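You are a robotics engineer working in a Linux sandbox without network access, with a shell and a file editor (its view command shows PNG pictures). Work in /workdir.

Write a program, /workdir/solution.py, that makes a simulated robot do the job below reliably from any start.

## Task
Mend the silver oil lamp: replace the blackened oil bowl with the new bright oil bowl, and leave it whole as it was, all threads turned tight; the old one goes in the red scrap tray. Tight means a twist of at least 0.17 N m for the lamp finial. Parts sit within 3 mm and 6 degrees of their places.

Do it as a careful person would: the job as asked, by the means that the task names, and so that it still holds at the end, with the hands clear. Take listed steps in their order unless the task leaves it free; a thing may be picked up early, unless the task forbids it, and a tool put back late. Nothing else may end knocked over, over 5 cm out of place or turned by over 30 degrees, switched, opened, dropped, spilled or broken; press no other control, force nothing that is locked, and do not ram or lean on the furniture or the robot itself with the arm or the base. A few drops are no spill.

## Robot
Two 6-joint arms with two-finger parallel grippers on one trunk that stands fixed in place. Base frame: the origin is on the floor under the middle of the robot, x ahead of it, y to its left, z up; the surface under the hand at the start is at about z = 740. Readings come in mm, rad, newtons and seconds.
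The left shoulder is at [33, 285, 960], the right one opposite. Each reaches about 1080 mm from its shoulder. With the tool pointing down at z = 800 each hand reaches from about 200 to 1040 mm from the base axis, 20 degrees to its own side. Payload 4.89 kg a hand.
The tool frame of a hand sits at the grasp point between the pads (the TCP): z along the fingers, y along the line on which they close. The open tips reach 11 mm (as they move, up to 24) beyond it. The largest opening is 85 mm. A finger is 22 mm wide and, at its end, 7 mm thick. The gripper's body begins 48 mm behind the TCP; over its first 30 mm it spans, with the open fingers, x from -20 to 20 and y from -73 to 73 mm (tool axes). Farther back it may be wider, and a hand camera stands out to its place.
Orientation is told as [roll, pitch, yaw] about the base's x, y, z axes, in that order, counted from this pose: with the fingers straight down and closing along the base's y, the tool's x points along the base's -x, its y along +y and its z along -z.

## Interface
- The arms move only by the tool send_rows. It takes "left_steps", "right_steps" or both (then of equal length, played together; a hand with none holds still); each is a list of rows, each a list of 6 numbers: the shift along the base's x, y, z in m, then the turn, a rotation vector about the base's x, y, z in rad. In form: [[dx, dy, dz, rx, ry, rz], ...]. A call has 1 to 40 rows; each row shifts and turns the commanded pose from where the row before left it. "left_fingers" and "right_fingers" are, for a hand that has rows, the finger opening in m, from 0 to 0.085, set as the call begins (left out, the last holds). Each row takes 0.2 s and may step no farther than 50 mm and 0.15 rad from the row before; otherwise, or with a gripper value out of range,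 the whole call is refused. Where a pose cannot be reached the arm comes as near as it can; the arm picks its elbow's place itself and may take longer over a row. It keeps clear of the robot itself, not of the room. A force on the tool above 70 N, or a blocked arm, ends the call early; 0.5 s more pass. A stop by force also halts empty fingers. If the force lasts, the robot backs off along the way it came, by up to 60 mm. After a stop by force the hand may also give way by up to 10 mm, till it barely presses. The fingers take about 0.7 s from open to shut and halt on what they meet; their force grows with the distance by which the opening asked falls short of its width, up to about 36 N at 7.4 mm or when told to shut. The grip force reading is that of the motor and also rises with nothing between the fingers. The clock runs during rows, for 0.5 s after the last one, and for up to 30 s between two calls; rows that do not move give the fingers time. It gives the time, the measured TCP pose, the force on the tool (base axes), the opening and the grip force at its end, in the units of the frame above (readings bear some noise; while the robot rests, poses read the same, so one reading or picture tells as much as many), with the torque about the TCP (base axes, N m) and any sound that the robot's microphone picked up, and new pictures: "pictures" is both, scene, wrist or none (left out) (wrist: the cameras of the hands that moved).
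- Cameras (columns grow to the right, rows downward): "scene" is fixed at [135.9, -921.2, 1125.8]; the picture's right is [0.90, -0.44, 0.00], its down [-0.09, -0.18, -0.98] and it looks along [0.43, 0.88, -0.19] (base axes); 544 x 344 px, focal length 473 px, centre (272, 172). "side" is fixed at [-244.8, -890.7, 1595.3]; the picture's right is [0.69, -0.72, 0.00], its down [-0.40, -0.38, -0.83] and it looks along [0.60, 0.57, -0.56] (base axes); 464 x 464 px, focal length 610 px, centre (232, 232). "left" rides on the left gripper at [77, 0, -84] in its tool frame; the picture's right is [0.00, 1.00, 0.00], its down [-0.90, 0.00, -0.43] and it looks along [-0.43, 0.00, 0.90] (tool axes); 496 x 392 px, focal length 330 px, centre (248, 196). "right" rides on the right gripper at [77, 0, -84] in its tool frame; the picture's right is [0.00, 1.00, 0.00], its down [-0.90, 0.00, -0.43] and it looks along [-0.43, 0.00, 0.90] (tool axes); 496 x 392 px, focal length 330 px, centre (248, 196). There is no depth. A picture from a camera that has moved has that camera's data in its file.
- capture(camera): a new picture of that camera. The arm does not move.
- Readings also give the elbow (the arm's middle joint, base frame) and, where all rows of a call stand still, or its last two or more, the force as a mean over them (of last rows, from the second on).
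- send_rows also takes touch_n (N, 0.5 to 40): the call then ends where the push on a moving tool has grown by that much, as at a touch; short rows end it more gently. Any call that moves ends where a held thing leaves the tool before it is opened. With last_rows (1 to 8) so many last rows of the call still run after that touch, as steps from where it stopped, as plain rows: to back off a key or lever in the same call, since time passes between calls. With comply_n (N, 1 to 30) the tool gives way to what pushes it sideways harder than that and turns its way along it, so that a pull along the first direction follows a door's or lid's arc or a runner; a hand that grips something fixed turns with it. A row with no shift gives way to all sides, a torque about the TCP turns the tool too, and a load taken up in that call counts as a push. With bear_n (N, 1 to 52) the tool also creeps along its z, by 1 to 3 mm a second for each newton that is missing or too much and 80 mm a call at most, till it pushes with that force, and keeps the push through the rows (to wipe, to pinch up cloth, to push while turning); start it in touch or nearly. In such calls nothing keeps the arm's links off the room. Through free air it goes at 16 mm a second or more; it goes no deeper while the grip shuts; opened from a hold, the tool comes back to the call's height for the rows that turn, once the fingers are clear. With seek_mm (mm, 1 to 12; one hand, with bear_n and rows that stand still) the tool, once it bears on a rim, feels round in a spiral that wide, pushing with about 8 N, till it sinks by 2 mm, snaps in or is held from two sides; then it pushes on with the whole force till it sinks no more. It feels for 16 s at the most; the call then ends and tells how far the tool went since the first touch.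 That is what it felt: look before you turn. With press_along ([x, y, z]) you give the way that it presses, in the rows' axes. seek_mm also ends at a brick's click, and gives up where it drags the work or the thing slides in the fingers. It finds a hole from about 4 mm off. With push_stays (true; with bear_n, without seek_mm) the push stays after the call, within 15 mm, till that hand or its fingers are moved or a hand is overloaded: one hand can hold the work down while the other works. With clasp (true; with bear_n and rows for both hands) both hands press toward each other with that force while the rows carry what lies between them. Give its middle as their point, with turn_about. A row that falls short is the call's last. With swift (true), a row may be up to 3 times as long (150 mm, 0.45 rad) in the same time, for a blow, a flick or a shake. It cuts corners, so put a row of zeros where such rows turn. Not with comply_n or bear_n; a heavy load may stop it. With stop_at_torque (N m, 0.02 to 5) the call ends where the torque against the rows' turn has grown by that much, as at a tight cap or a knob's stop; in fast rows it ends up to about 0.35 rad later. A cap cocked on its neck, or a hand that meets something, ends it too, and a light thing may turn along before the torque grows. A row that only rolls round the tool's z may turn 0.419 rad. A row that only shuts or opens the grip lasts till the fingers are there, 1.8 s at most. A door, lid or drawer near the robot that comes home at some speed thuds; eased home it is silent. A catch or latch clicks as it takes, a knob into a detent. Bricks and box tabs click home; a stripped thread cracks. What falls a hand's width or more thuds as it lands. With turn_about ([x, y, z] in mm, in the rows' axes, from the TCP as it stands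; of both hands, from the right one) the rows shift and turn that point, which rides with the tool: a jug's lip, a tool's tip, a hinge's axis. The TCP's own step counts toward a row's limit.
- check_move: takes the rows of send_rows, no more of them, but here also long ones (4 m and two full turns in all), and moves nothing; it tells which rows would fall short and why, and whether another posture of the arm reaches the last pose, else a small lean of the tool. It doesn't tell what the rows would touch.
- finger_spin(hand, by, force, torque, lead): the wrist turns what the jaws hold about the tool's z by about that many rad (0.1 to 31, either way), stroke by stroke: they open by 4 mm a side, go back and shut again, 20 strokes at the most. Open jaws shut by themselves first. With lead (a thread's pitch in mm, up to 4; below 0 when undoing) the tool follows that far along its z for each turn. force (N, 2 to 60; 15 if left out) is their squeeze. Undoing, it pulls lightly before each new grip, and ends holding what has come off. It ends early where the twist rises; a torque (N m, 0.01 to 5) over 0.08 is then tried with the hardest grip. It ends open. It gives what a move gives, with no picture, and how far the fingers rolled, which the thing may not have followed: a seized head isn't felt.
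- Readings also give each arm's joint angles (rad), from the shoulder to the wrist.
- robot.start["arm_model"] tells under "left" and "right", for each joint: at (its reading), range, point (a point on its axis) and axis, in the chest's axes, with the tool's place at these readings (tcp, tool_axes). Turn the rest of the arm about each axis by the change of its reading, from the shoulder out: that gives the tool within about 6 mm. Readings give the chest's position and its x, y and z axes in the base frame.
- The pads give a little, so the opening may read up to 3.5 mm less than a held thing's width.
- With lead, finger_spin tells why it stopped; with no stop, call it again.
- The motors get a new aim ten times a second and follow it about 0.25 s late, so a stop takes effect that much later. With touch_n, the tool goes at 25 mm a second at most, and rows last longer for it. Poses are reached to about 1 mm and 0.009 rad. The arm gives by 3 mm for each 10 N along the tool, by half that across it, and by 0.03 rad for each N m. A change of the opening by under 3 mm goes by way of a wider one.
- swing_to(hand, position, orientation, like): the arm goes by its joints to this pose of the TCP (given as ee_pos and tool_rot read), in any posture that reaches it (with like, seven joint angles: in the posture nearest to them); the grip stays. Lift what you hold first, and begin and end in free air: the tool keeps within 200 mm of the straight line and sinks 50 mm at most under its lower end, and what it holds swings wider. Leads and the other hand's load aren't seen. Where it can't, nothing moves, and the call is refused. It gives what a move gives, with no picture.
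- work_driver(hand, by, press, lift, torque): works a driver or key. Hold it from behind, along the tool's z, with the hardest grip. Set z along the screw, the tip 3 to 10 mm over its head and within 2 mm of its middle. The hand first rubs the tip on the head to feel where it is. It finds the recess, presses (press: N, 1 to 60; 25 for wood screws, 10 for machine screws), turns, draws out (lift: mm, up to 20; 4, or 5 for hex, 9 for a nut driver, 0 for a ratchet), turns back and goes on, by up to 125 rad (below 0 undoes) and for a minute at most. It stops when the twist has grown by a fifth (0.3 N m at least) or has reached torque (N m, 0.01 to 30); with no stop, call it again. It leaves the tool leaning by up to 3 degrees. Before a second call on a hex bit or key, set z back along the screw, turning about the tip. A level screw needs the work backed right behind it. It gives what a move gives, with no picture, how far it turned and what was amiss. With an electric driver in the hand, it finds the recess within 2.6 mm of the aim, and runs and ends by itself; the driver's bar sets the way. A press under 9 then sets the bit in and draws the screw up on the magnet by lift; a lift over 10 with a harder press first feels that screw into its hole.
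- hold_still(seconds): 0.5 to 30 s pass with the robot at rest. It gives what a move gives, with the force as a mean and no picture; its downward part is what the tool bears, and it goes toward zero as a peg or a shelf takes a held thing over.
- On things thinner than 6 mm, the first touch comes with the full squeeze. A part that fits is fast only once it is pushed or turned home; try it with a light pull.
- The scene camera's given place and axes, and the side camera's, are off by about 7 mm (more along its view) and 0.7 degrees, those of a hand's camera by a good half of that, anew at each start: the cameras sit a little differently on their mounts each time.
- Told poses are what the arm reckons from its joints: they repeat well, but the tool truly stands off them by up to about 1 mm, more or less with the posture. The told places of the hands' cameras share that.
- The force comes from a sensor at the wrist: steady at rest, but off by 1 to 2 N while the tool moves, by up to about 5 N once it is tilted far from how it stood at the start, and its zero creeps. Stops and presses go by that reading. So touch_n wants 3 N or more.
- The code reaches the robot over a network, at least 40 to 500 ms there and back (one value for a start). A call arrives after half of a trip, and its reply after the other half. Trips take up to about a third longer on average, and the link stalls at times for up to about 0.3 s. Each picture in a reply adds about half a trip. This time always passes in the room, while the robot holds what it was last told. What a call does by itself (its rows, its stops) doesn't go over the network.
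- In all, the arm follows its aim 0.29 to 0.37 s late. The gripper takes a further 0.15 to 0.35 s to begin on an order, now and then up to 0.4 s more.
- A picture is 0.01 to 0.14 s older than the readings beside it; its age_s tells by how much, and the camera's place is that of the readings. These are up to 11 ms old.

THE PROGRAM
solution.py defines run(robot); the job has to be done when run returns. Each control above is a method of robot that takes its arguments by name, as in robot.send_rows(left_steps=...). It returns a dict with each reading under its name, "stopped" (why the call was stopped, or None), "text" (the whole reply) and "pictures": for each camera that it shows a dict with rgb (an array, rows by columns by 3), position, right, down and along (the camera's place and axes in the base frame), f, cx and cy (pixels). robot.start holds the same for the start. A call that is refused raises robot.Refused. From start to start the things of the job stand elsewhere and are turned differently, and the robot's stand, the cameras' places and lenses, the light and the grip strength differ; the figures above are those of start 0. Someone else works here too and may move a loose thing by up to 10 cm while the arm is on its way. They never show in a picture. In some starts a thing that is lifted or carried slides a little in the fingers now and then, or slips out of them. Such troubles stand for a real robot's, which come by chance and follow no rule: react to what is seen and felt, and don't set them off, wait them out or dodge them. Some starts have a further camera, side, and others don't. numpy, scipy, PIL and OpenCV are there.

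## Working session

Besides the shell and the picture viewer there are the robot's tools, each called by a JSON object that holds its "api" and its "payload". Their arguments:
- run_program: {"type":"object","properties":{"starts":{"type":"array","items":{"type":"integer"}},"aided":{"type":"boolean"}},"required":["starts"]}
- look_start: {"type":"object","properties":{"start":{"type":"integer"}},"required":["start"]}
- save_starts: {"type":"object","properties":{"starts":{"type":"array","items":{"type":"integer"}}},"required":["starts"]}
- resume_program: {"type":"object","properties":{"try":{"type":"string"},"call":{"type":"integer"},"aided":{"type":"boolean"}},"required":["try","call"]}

Start 0 reads:
time_s: 0.0
left_ee_pos: [613.2, 174.5, 1104.5]
left_tool_rot: [0.0, 0.0, -0.002]
left_wrist_force: [0.0, 0.0, 0.0]
left_ft_torque: [0.0, 0.0, 0.0]
left_gripper_width: 85.2
left_grip_force: 0.0
left_joint angles: [0.194, 0.236, 0.0, 1.405, 1.641, 1.571, 0.194]
left_elbow: [156.0, 394.0, 1373.0]
right_ee_pos: [617.1, -493.3, 1143.0]
right_tool_rot: [-0.001, 0.002, 0.002]
right_wrist_force: [0.0, 0.0, 0.0]
right_ft_torque: [0.0, 0.0, 0.0]
right_gripper_width: 85.2
right_grip_force: 0.1
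right_joint angles: [-0.372, 0.127, 0.0, 1.435, 1.562, 1.571, -0.372]
right_elbow: [113.2, -433.0, 1382.0]
chest position: [-0.0, -0.2, 960.0]
chest axes: [[1.0, 0.0, 0.0], [0.0, 1.0, 0.0], [0.0, 0.0, 1.0]]
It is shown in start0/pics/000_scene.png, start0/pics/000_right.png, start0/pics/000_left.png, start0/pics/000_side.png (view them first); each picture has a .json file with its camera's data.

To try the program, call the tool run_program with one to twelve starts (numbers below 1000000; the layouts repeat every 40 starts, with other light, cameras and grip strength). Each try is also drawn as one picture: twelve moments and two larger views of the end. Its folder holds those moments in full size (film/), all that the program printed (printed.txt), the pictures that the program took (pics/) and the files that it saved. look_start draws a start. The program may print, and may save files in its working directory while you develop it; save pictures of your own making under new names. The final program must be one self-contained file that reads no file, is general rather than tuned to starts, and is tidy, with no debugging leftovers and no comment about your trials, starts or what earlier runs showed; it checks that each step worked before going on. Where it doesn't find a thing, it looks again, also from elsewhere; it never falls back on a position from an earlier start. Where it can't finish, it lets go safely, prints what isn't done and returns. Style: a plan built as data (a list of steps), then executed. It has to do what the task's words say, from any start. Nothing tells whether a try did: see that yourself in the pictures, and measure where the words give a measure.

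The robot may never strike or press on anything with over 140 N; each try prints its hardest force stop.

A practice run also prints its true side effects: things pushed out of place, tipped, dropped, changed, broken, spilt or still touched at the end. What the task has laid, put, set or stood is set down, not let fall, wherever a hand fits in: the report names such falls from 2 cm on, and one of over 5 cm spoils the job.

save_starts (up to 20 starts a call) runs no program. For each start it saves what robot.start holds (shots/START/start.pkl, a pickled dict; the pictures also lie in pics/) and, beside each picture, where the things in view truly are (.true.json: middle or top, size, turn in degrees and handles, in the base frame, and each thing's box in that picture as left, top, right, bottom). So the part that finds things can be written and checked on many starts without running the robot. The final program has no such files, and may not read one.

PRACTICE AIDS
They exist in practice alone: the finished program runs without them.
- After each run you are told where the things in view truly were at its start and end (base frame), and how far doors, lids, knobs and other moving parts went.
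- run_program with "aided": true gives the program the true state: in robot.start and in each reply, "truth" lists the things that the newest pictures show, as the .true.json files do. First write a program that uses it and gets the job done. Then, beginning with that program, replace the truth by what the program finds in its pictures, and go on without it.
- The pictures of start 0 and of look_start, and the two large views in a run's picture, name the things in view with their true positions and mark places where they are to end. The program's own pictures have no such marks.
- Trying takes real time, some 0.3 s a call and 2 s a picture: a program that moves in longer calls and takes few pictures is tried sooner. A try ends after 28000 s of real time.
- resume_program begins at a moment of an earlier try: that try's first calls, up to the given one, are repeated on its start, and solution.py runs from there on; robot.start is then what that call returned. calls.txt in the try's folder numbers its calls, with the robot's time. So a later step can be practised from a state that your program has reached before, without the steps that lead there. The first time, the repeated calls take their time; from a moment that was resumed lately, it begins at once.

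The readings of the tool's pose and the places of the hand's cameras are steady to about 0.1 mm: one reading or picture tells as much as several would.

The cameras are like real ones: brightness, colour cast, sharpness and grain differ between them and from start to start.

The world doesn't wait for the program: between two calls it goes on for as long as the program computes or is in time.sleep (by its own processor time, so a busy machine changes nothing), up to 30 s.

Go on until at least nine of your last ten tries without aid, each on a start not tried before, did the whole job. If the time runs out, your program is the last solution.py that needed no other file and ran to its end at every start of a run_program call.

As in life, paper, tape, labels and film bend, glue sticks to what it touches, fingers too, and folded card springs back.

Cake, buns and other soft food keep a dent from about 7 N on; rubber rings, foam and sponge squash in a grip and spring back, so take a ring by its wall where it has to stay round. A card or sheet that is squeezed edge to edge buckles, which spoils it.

```bash
cd /workdir; ls -laR . | head -50; cat start0/pics/*.json; nproc; free -g; python3 -c "import cv2, scipy, numpy; print(cv2.__version__, scipy.__version__, numpy.__version__)"; pip list 2>/dev/null
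```

```text
.:
total 16
drwxr-xr-x  4 agent agent 4096 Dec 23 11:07 .
drwxr-xr-x 22 root  root  4096 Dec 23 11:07 ..
drwxr-xr-x  2 agent agent 4096 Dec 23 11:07 pics
drwxr-xr-x  3 agent agent 4096 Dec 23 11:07 start0

./pics:
total 8
drwxr-xr-x 2 agent agent 4096 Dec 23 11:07 .
drwxr-xr-x 4 agent agent 4096 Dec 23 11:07 ..

./start0:
total 12
drwxr-xr-x 3 agent agent 4096 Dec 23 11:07 .
drwxr-xr-x 4 agent agent 4096 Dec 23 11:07 ..
drwxr-xr-x 2 agent agent 4096 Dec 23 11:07 pics

./start0/pics:
total 1240
drwxr-xr-x 2 agent agent   4096 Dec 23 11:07 .
drwxr-xr-x 3 agent agent   4096 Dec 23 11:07 ..
-rw-r--r-- 1 agent agent    195 Jan  1  1970 000_left.json
-rw-r--r-- 1 agent agent 297695 Jan  1  1970 000_left.png
-rw-r--r-- 1 agent agent    196 Jan  1  1970 000_right.json
-rw-r--r-- 1 agent agent 289800 Jan  1  1970 000_right.png
-rw-r--r-- 1 agent agent    197 Jan  1  1970 000_scene.json
-rw-r--r-- 1 agent agent 318835 Jan  1  1970 000_scene.png
-rw-r--r-- 1 agent agent    196 Jan  1  1970 000_side.json
-rw-r--r-- 1 agent agent 335493 Jan  1  1970 000_side.png
{"position": [536.3, 174.0, 1188.9], "right": [0.0015, 1.0, -0.0012], "down": [0.9027, -0.0009, 0.4303], "along": [0.4303, -0.0017, -0.9027], "f": 329.9, "cx": 248.0, "cy": 196.0, "age_s": 0.042}{"position": [541.6, -492.9, 1227.7], "right": [-0.0003, 1.0, -0.0008], "down": [0.9034, 0.0006, 0.4288], "along": [0.4288, -0.0005, -0.9034], "f": 329.9, "cx": 248.0, "cy": 196.0, "age_s": 0.038}{"position": [135.9, -921.2, 1125.8], "right": [0.8986, -0.4387, 0.0], "down": [-0.0855, -0.1752, -0.9808], "along": [0.4303, 0.8814, -0.1949], "f": 472.6, "cx": 272.0, "cy": 172.0, "age_s": 0.047}{"position": [-244.8, -890.7, 1595.3], "right": [0.6889, -0.7248, 0.0], "down": [-0.4032, -0.3832, -0.831], "along": [0.6024, 0.5725,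 -0.5562], "f": 609.6, "cx": 232.0, "cy": 232.0, "age_s": 0.03}2
               total        used        free      shared  buff/cache   available
Mem:               3           0           3           0           0           3
Swap:              0           0           0
4.12.0 1.16.1 2.3.5
```

View /workdir/start0/pics/000_scene.png

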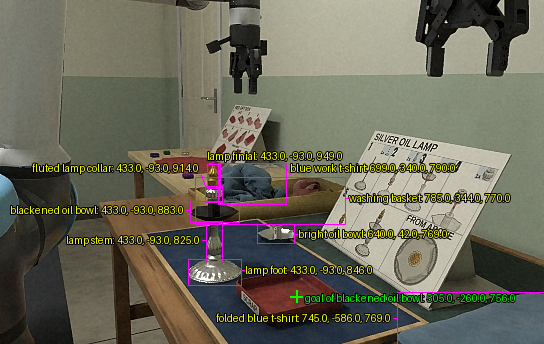

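View /workdir/start0/pics/000_right.png

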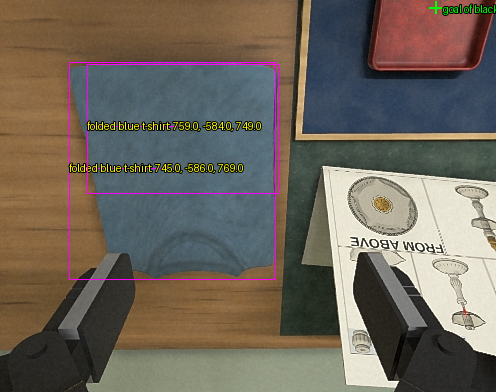

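View /workdir/start0/pics/000_left.png

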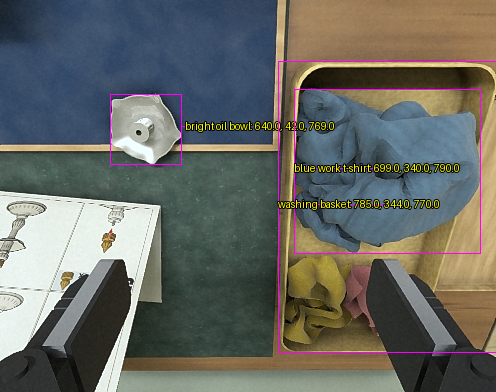

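View /workdir/start0/pics/000_side.png

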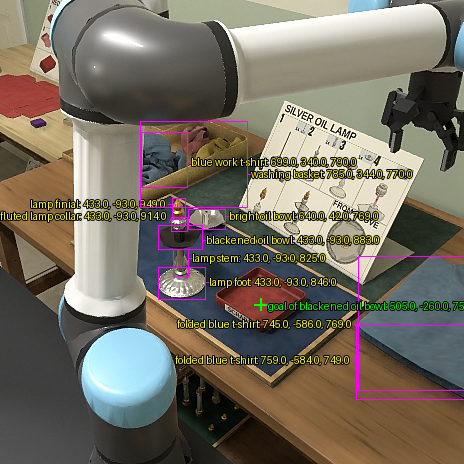

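{"api": "save_starts", "payload": {"starts": [0,1,2,3,4,5,6,7,8,9,10,11,12,13,14,15,16,17,18,19]}}

```text
shots/0: start.pkl, pics/000_scene.true.json, pics/000_right.true.json, pics/000_left.true.json, pics/000_side.true.json
shots/1: start.pkl, pics/000_scene.true.json, pics/000_right.true.json, pics/000_left.true.json, pics/000_side.true.json
shots/2: start.pkl, pics/000_scene.true.json, pics/000_right.true.json, pics/000_left.true.json, pics/000_side.true.json
shots/3: start.pkl, pics/000_scene.true.json, pics/000_right.true.json, pics/000_left.true.json, pics/000_side.true.json
shots/4: start.pkl, pics/000_scene.true.json, pics/000_right.true.json, pics/000_left.true.json, pics/000_side.true.json
shots/5: start.pkl, pics/000_scene.true.json, pics/000_right.true.json, pics/000_left.true.json, pics/000_side.true.json
shots/6: start.pkl, pics/000_scene.true.json, pics/000_right.true.json, pics/000_left.true.json, pics/000_side.true.json
shots/7: start.pkl, pics/000_scene.true.json, pics/000_right.true.json, pics/000_left.true.json, pics/000_side.true.json
shots/8: start.pkl, pics/000_scene.true.json, pics/000_right.true.json, pics/000_left.true.json, pics/000_side.true.json
shots/9: start.pkl, pics/000_scene.true.json, pics/000_right.true.json, pics/000_left.true.json, pics/000_side.true.json
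shots/10: start.pkl, pics/000_scene.true.json, pics/000_right.true.json, pics/000_left.true.json, pics/000_side.true.json
shots/11: start.pkl, pics/000_scene.true.json, pics/000_right.true.json, pics/000_left.true.json, pics/000_side.true.json
shots/12: start.pkl, pics/000_scene.true.json, pics/000_right.true.json, pics/000_left.true.json, pics/000_side.true.json
shots/13: start.pkl, pics/000_scene.true.json, pics/000_right.true.json, pics/000_left.true.json, pics/000_side.true.json
shots/14: start.pkl, pics/000_scene.true.json, pics/000_right.true.json, pics/000_left.true.json, pics/000_side.true.json
shots/15: start.pkl, pics/000_scene.true.json, pics/000_right.true.json, pics/000_left.true.json, pics/000_side.true.json
shots/16: start.pkl, pics/000_scene.true.json, pics/000_right.true.json, pics/000_left.true.json, pics/000_side.true.json
shots/17: start.pkl, pics/000_scene.true.json, pics/000_right.true.json, pics/000_left.true.json, pics/000_side.true.json
shots/18: start.pkl, pics/000_scene.true.json, pics/000_right.true.json, pics/000_left.true.json, pics/000_side.true.json
shots/19: start.pkl, pics/000_scene.true.json, pics/000_right.true.json, pics/000_left.true.json, pics/000_side.true.json
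```

```bash
cd /workdir; ls -R shots | head -40; cat shots/0/pics/*true.json
```

```text
shots:
0
1
10
11
12
13
14
15
16
17
18
19
2
3
4
5
6
7
8
9

shots/0:
pics
start.pkl

shots/0/pics:
000_left.json
000_left.png
000_left.true.json
000_right.json
000_right.png
000_right.true.json
000_scene.json
000_scene.png
000_scene.true.json
000_side.json
000_side.png
000_side.true.json

{"time_s": 0.0, "things": [{"name": "lamp foot", "centre": [433.0, -93.0, 846.0], "size": [104.0, 104.0, 187.0], "yaw": -82.0, "tilt": 0, "foot_top_z": [752.0, 939.0]}, {"name": "lamp stem", "centre": [433.0, -93.0, 825.0], "size": [30.0, 32.0, 82.0], "yaw": -82.0, "tilt": 0, "foot_top_z": [784.0, 866.0]}, {"name": "bright oil bowl", "centre": [640.0, 42.0, 769.0], "size": [86.0, 90.0, 34.0], "yaw": -47.0, "tilt": 0, "foot_top_z": [752.0, 786.0], "box": [110, 94, 181, 164]}, {"name": "fluted lamp collar", "centre": [433.0, -93.0, 914.0], "size": [30.0, 32.0, 28.0], "yaw": -82.0, "tilt": 0, "foot_top_z": [900.0, 928.0]}, {"name": "lamp finial", "centre": [433.0, -93.0, 949.0], "size": [25.0, 25.0, 42.0], "yaw": -82.0, "tilt": 0, "foot_top_z": [928.0, 970.0]}, {"name": "blackened oil bowl", "centre": [433.0, -93.0, 883.0], "size": [86.0, 90.0, 34.0], "yaw": -82.0, "tilt": 0, "foot_top_z": [866.0, 900.0]}, {"name": "scrap tray", "top": [505.0, -260.0, 756.0], "size": [134.0, 134.0], "yaw": -90.0}, {"name": "blue work t-shirt", "centre": [699.0, 340.0, 790.0], "corners": [[596.0, 245.0, 759.0], [794.0, 260.0, 749.0], [817.0, 387.0, 753.0], [613.0, 427.0, 811.0]], "top_z": 885.0, "own_corners": [[656.0, 241.0, 746.0], [675.0, 274.0, 745.0], [739.0, 244.0, 774.0], [724.0, 244.0, 748.0]], "lies_open": 0.13, "neck": [720.0, 399.0, 822.0], "box": [294, 89, 480, 253]}, {"name": "folded blue t-shirt", "centre":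 [745.0, -586.0, 769.0], "size": [286.0, 372.0, 20.0], "yaw": -90.0, "tilt": 0, "foot_top_z": [760.0, 779.0]}, {"name": "folded blue t-shirt", "centre": [759.0, -584.0, 749.0], "size": [286.0, 372.0, 20.0], "yaw": -91.0, "tilt": 0, "foot_top_z": [736.0, 762.0]}, {"name": "washing basket", "centre": [785.0, 344.0, 770.0], "size": [228.0, 450.0, 60.0], "yaw": -90.0, "tilt": 0, "foot_top_z": [740.0, 800.0], "box": [278, 61, 496, 352]}]}{"time_s": 0.0, "things": [{"name": "lamp foot", "centre": [433.0, -93.0, 846.0], "size": [104.0, 104.0, 187.0], "yaw": -82.0, "tilt": 0, "foot_top_z": [752.0, 939.0]}, {"name": "lamp stem", "centre": [433.0, -93.0, 825.0], "size": [30.0, 32.0, 82.0], "yaw": -82.0, "tilt": 0, "foot_top_z": [784.0, 866.0]}, {"name": "bright oil bowl", "centre": [640.0, 42.0, 769.0], "size": [86.0, 90.0, 34.0], "yaw": -47.0, "tilt": 0, "foot_top_z": [752.0, 786.0]}, {"name": "fluted lamp collar", "centre": [433.0, -93.0, 914.0], "size": [30.0, 32.0, 28.0], "yaw": -82.0, "tilt": 0, "foot_top_z": [900.0, 928.0]}, {"name": "lamp finial", "centre": [433.0, -93.0, 949.0], "size": [25.0, 25.0, 42.0], "yaw": -82.0, "tilt": 0, "foot_top_z": [928.0, 970.0]}, {"name": "blackened oil bowl", "centre": [433.0, -93.0, 883.0], "size": [86.0, 90.0, 34.0], "yaw": -82.0, "tilt": 0, "foot_top_z": [866.0, 900.0]}, {"name": "scrap tray", "top": [505.0, -260.0, 756.0], "size": [134.0, 134.0], "yaw": -90.0}, {"name": "blue work t-shirt", "centre": [699.0, 340.0, 790.0], "corners": [[596.0, 245.0, 759.0], [794.0, 260.0, 749.0], [817.0, 387.0, 753.0], [613.0, 427.0, 811.0]], "top_z": 885.0, "own_corners": [[656.0, 241.0, 746.0], [675.0, 274.0, 745.0], [739.0, 244.0, 774.0], [724.0, 244.0, 748.0]], "lies_open": 0.13, "neck": [720.0, 399.0, 822.0]}, {"name": "folded blue t-shirt", "centre":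 [745.0, -586.0, 769.0], "size": [286.0, 372.0, 20.0], "yaw": -90.0, "tilt": 0, "foot_top_z": [760.0, 779.0], "box": [69, 62, 275, 279]}, {"name": "folded blue t-shirt", "centre": [759.0, -584.0, 749.0], "size": [286.0, 372.0, 20.0], "yaw": -91.0, "tilt": 0, "foot_top_z": [736.0, 762.0], "box": [87, 64, 278, 193]}, {"name": "washing basket", "centre": [785.0, 344.0, 770.0], "size": [228.0, 450.0, 60.0], "yaw": -90.0, "tilt": 0, "foot_top_z": [740.0, 800.0]}]}{"time_s": 0.0, "things": [{"name": "lamp foot", "centre": [433.0, -93.0, 846.0], "size": [104.0, 104.0, 187.0], "yaw": -82.0, "tilt": 0, "foot_top_z": [752.0, 939.0], "box": [188, 259, 241, 285]}, {"name": "lamp stem", "centre": [433.0, -93.0, 825.0], "size": [30.0, 32.0, 82.0], "yaw": -82.0, "tilt": 0, "foot_top_z": [784.0, 866.0], "box": [206, 221, 222, 261]}, {"name": "bright oil bowl", "centre": [640.0, 42.0, 769.0], "size": [86.0, 90.0, 34.0], "yaw": -47.0, "tilt": 0, "foot_top_z": [752.0, 786.0], "box": [257, 224, 294, 243]}, {"name": "fluted lamp collar", "centre": [433.0, -93.0, 914.0], "size": [30.0, 32.0, 28.0], "yaw": -82.0, "tilt": 0, "foot_top_z": [900.0, 928.0], "box": [205, 186, 222, 202]}, {"name": "lamp finial", "centre": [433.0, -93.0, 949.0], "size": [25.0, 25.0, 42.0], "yaw": -82.0, "tilt": 0, "foot_top_z": [928.0, 970.0], "box": [207, 164, 220, 188]}, {"name": "blackened oil bowl", "centre": [433.0, -93.0, 883.0], "size": [86.0, 90.0, 34.0], "yaw": -82.0, "tilt": 0, "foot_top_z": [866.0, 900.0], "box": [190, 201, 239, 222]}, {"name": "scrap tray", "top": [505.0, -260.0, 756.0], "size": [134.0, 134.0], "yaw": -90.0}, {"name": "blue work t-shirt", "centre": [699.0, 340.0, 790.0], "corners": [[596.0, 245.0, 759.0], [794.0, 260.0, 749.0], [817.0, 387.0, 753.0], [613.0, 427.0, 811.0]], "top_z": 885.0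, "own_corners": [[656.0, 241.0, 746.0], [675.0, 274.0, 745.0], [739.0, 244.0, 774.0], [724.0, 244.0, 748.0]], "lies_open": 0.13, "neck": [720.0, 399.0, 822.0], "box": [218, 163, 286, 204]}, {"name": "folded blue t-shirt", "centre": [745.0, -586.0, 769.0], "size": [286.0, 372.0, 20.0], "yaw": -90.0, "tilt": 0, "foot_top_z": [760.0, 779.0], "box": [397, 292, 544, 344]}, {"name": "folded blue t-shirt", "centre": [759.0, -584.0, 749.0], "size": [286.0, 372.0, 20.0], "yaw": -91.0, "tilt": 0, "foot_top_z": [736.0, 762.0]}, {"name": "washing basket", "centre": [785.0, 344.0, 770.0], "size": [228.0, 450.0, 60.0], "yaw": -90.0, "tilt": 0, "foot_top_z": [740.0, 800.0], "box": [195, 177, 345, 224]}]}{"time_s": 0.0, "things": [{"name": "lamp foot", "centre": [433.0, -93.0, 846.0], "size": [104.0, 104.0, 187.0], "yaw": -82.0, "tilt": 0, "foot_top_z": [752.0, 939.0], "box": [158, 267, 205, 299]}, {"name": "lamp stem", "centre": [433.0, -93.0, 825.0], "size": [30.0, 32.0, 82.0], "yaw": -82.0, "tilt": 0, "foot_top_z": [784.0, 866.0], "box": [173, 249, 188, 276]}, {"name": "bright oil bowl", "centre": [640.0, 42.0, 769.0], "size": [86.0, 90.0, 34.0], "yaw": -47.0, "tilt": 0, "foot_top_z": [752.0, 786.0], "box": [188, 209, 225, 229]}, {"name": "fluted lamp collar", "centre": [433.0, -93.0, 914.0], "size": [30.0, 32.0, 28.0], "yaw": -82.0, "tilt": 0, "foot_top_z": [900.0, 928.0], "box": [171, 217, 187, 231]}, {"name": "lamp finial", "centre": [433.0, -93.0, 949.0], "size": [25.0, 25.0, 42.0], "yaw": -82.0, "tilt": 0, "foot_top_z": [928.0, 970.0], "box": [172, 198, 185, 219]}, {"name": "blackened oil bowl", "centre": [433.0, -93.0, 883.0], "size": [86.0, 90.0, 34.0], "yaw": -82.0, "tilt": 0, "foot_top_z": [866.0, 900.0], "box": [158, 225, 202, 249]}, {"name": "scrap tray", "top": [505.0, -260.0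, 756.0], "size": [134.0, 134.0], "yaw": -90.0}, {"name": "blue work t-shirt", "centre": [699.0, 340.0, 790.0], "corners": [[596.0, 245.0, 759.0], [794.0, 260.0, 749.0], [817.0, 387.0, 753.0], [613.0, 427.0, 811.0]], "top_z": 885.0, "own_corners": [[656.0, 241.0, 746.0], [675.0, 274.0, 745.0], [739.0, 244.0, 774.0], [724.0, 244.0, 748.0]], "lies_open": 0.13, "neck": [720.0, 399.0, 822.0], "box": [141, 132, 187, 187]}, {"name": "folded blue t-shirt", "centre": [745.0, -586.0, 769.0], "size": [286.0, 372.0, 20.0], "yaw": -90.0, "tilt": 0, "foot_top_z": [760.0, 779.0], "box": [358, 256, 464, 390]}, {"name": "folded blue t-shirt", "centre": [759.0, -584.0, 749.0], "size": [286.0, 372.0, 20.0], "yaw": -91.0, "tilt": 0, "foot_top_z": [736.0, 762.0], "box": [356, 325, 464, 399]}, {"name": "washing basket", "centre": [785.0, 344.0, 770.0], "size": [228.0, 450.0, 60.0], "yaw": -90.0, "tilt": 0, "foot_top_z": [740.0, 800.0], "box": [140, 121, 247, 207]}]}
```

{"api": "save_starts", "payload": {"starts": [20,21,22,23,24,25,26,27,28,29]}}

```text
shots/20: start.pkl, pics/000_scene.true.json, pics/000_right.true.json, pics/000_left.true.json, pics/000_side.true.json
shots/21: start.pkl, pics/000_scene.true.json, pics/000_right.true.json, pics/000_left.true.json, pics/000_side.true.json
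shots/22: start.pkl, pics/000_scene.true.json, pics/000_right.true.json, pics/000_left.true.json, pics/000_side.true.json
shots/23: start.pkl, pics/000_scene.true.json, pics/000_right.true.json, pics/000_left.true.json, pics/000_side.true.json
shots/24: start.pkl, pics/000_scene.true.json, pics/000_right.true.json, pics/000_left.true.json, pics/000_side.true.json
shots/25: start.pkl, pics/000_scene.true.json, pics/000_right.true.json, pics/000_left.true.json, pics/000_side.true.json
shots/26: start.pkl, pics/000_scene.true.json, pics/000_right.true.json, pics/000_left.true.json, pics/000_side.true.json
shots/27: start.pkl, pics/000_scene.true.json, pics/000_right.true.json, pics/000_left.true.json, pics/000_side.true.json
shots/28: start.pkl, pics/000_scene.true.json, pics/000_right.true.json, pics/000_left.true.json, pics/000_side.true.json
shots/29: start.pkl, pics/000_scene.true.json, pics/000_right.true.json, pics/000_left.true.json, pics/000_side.true.json
```

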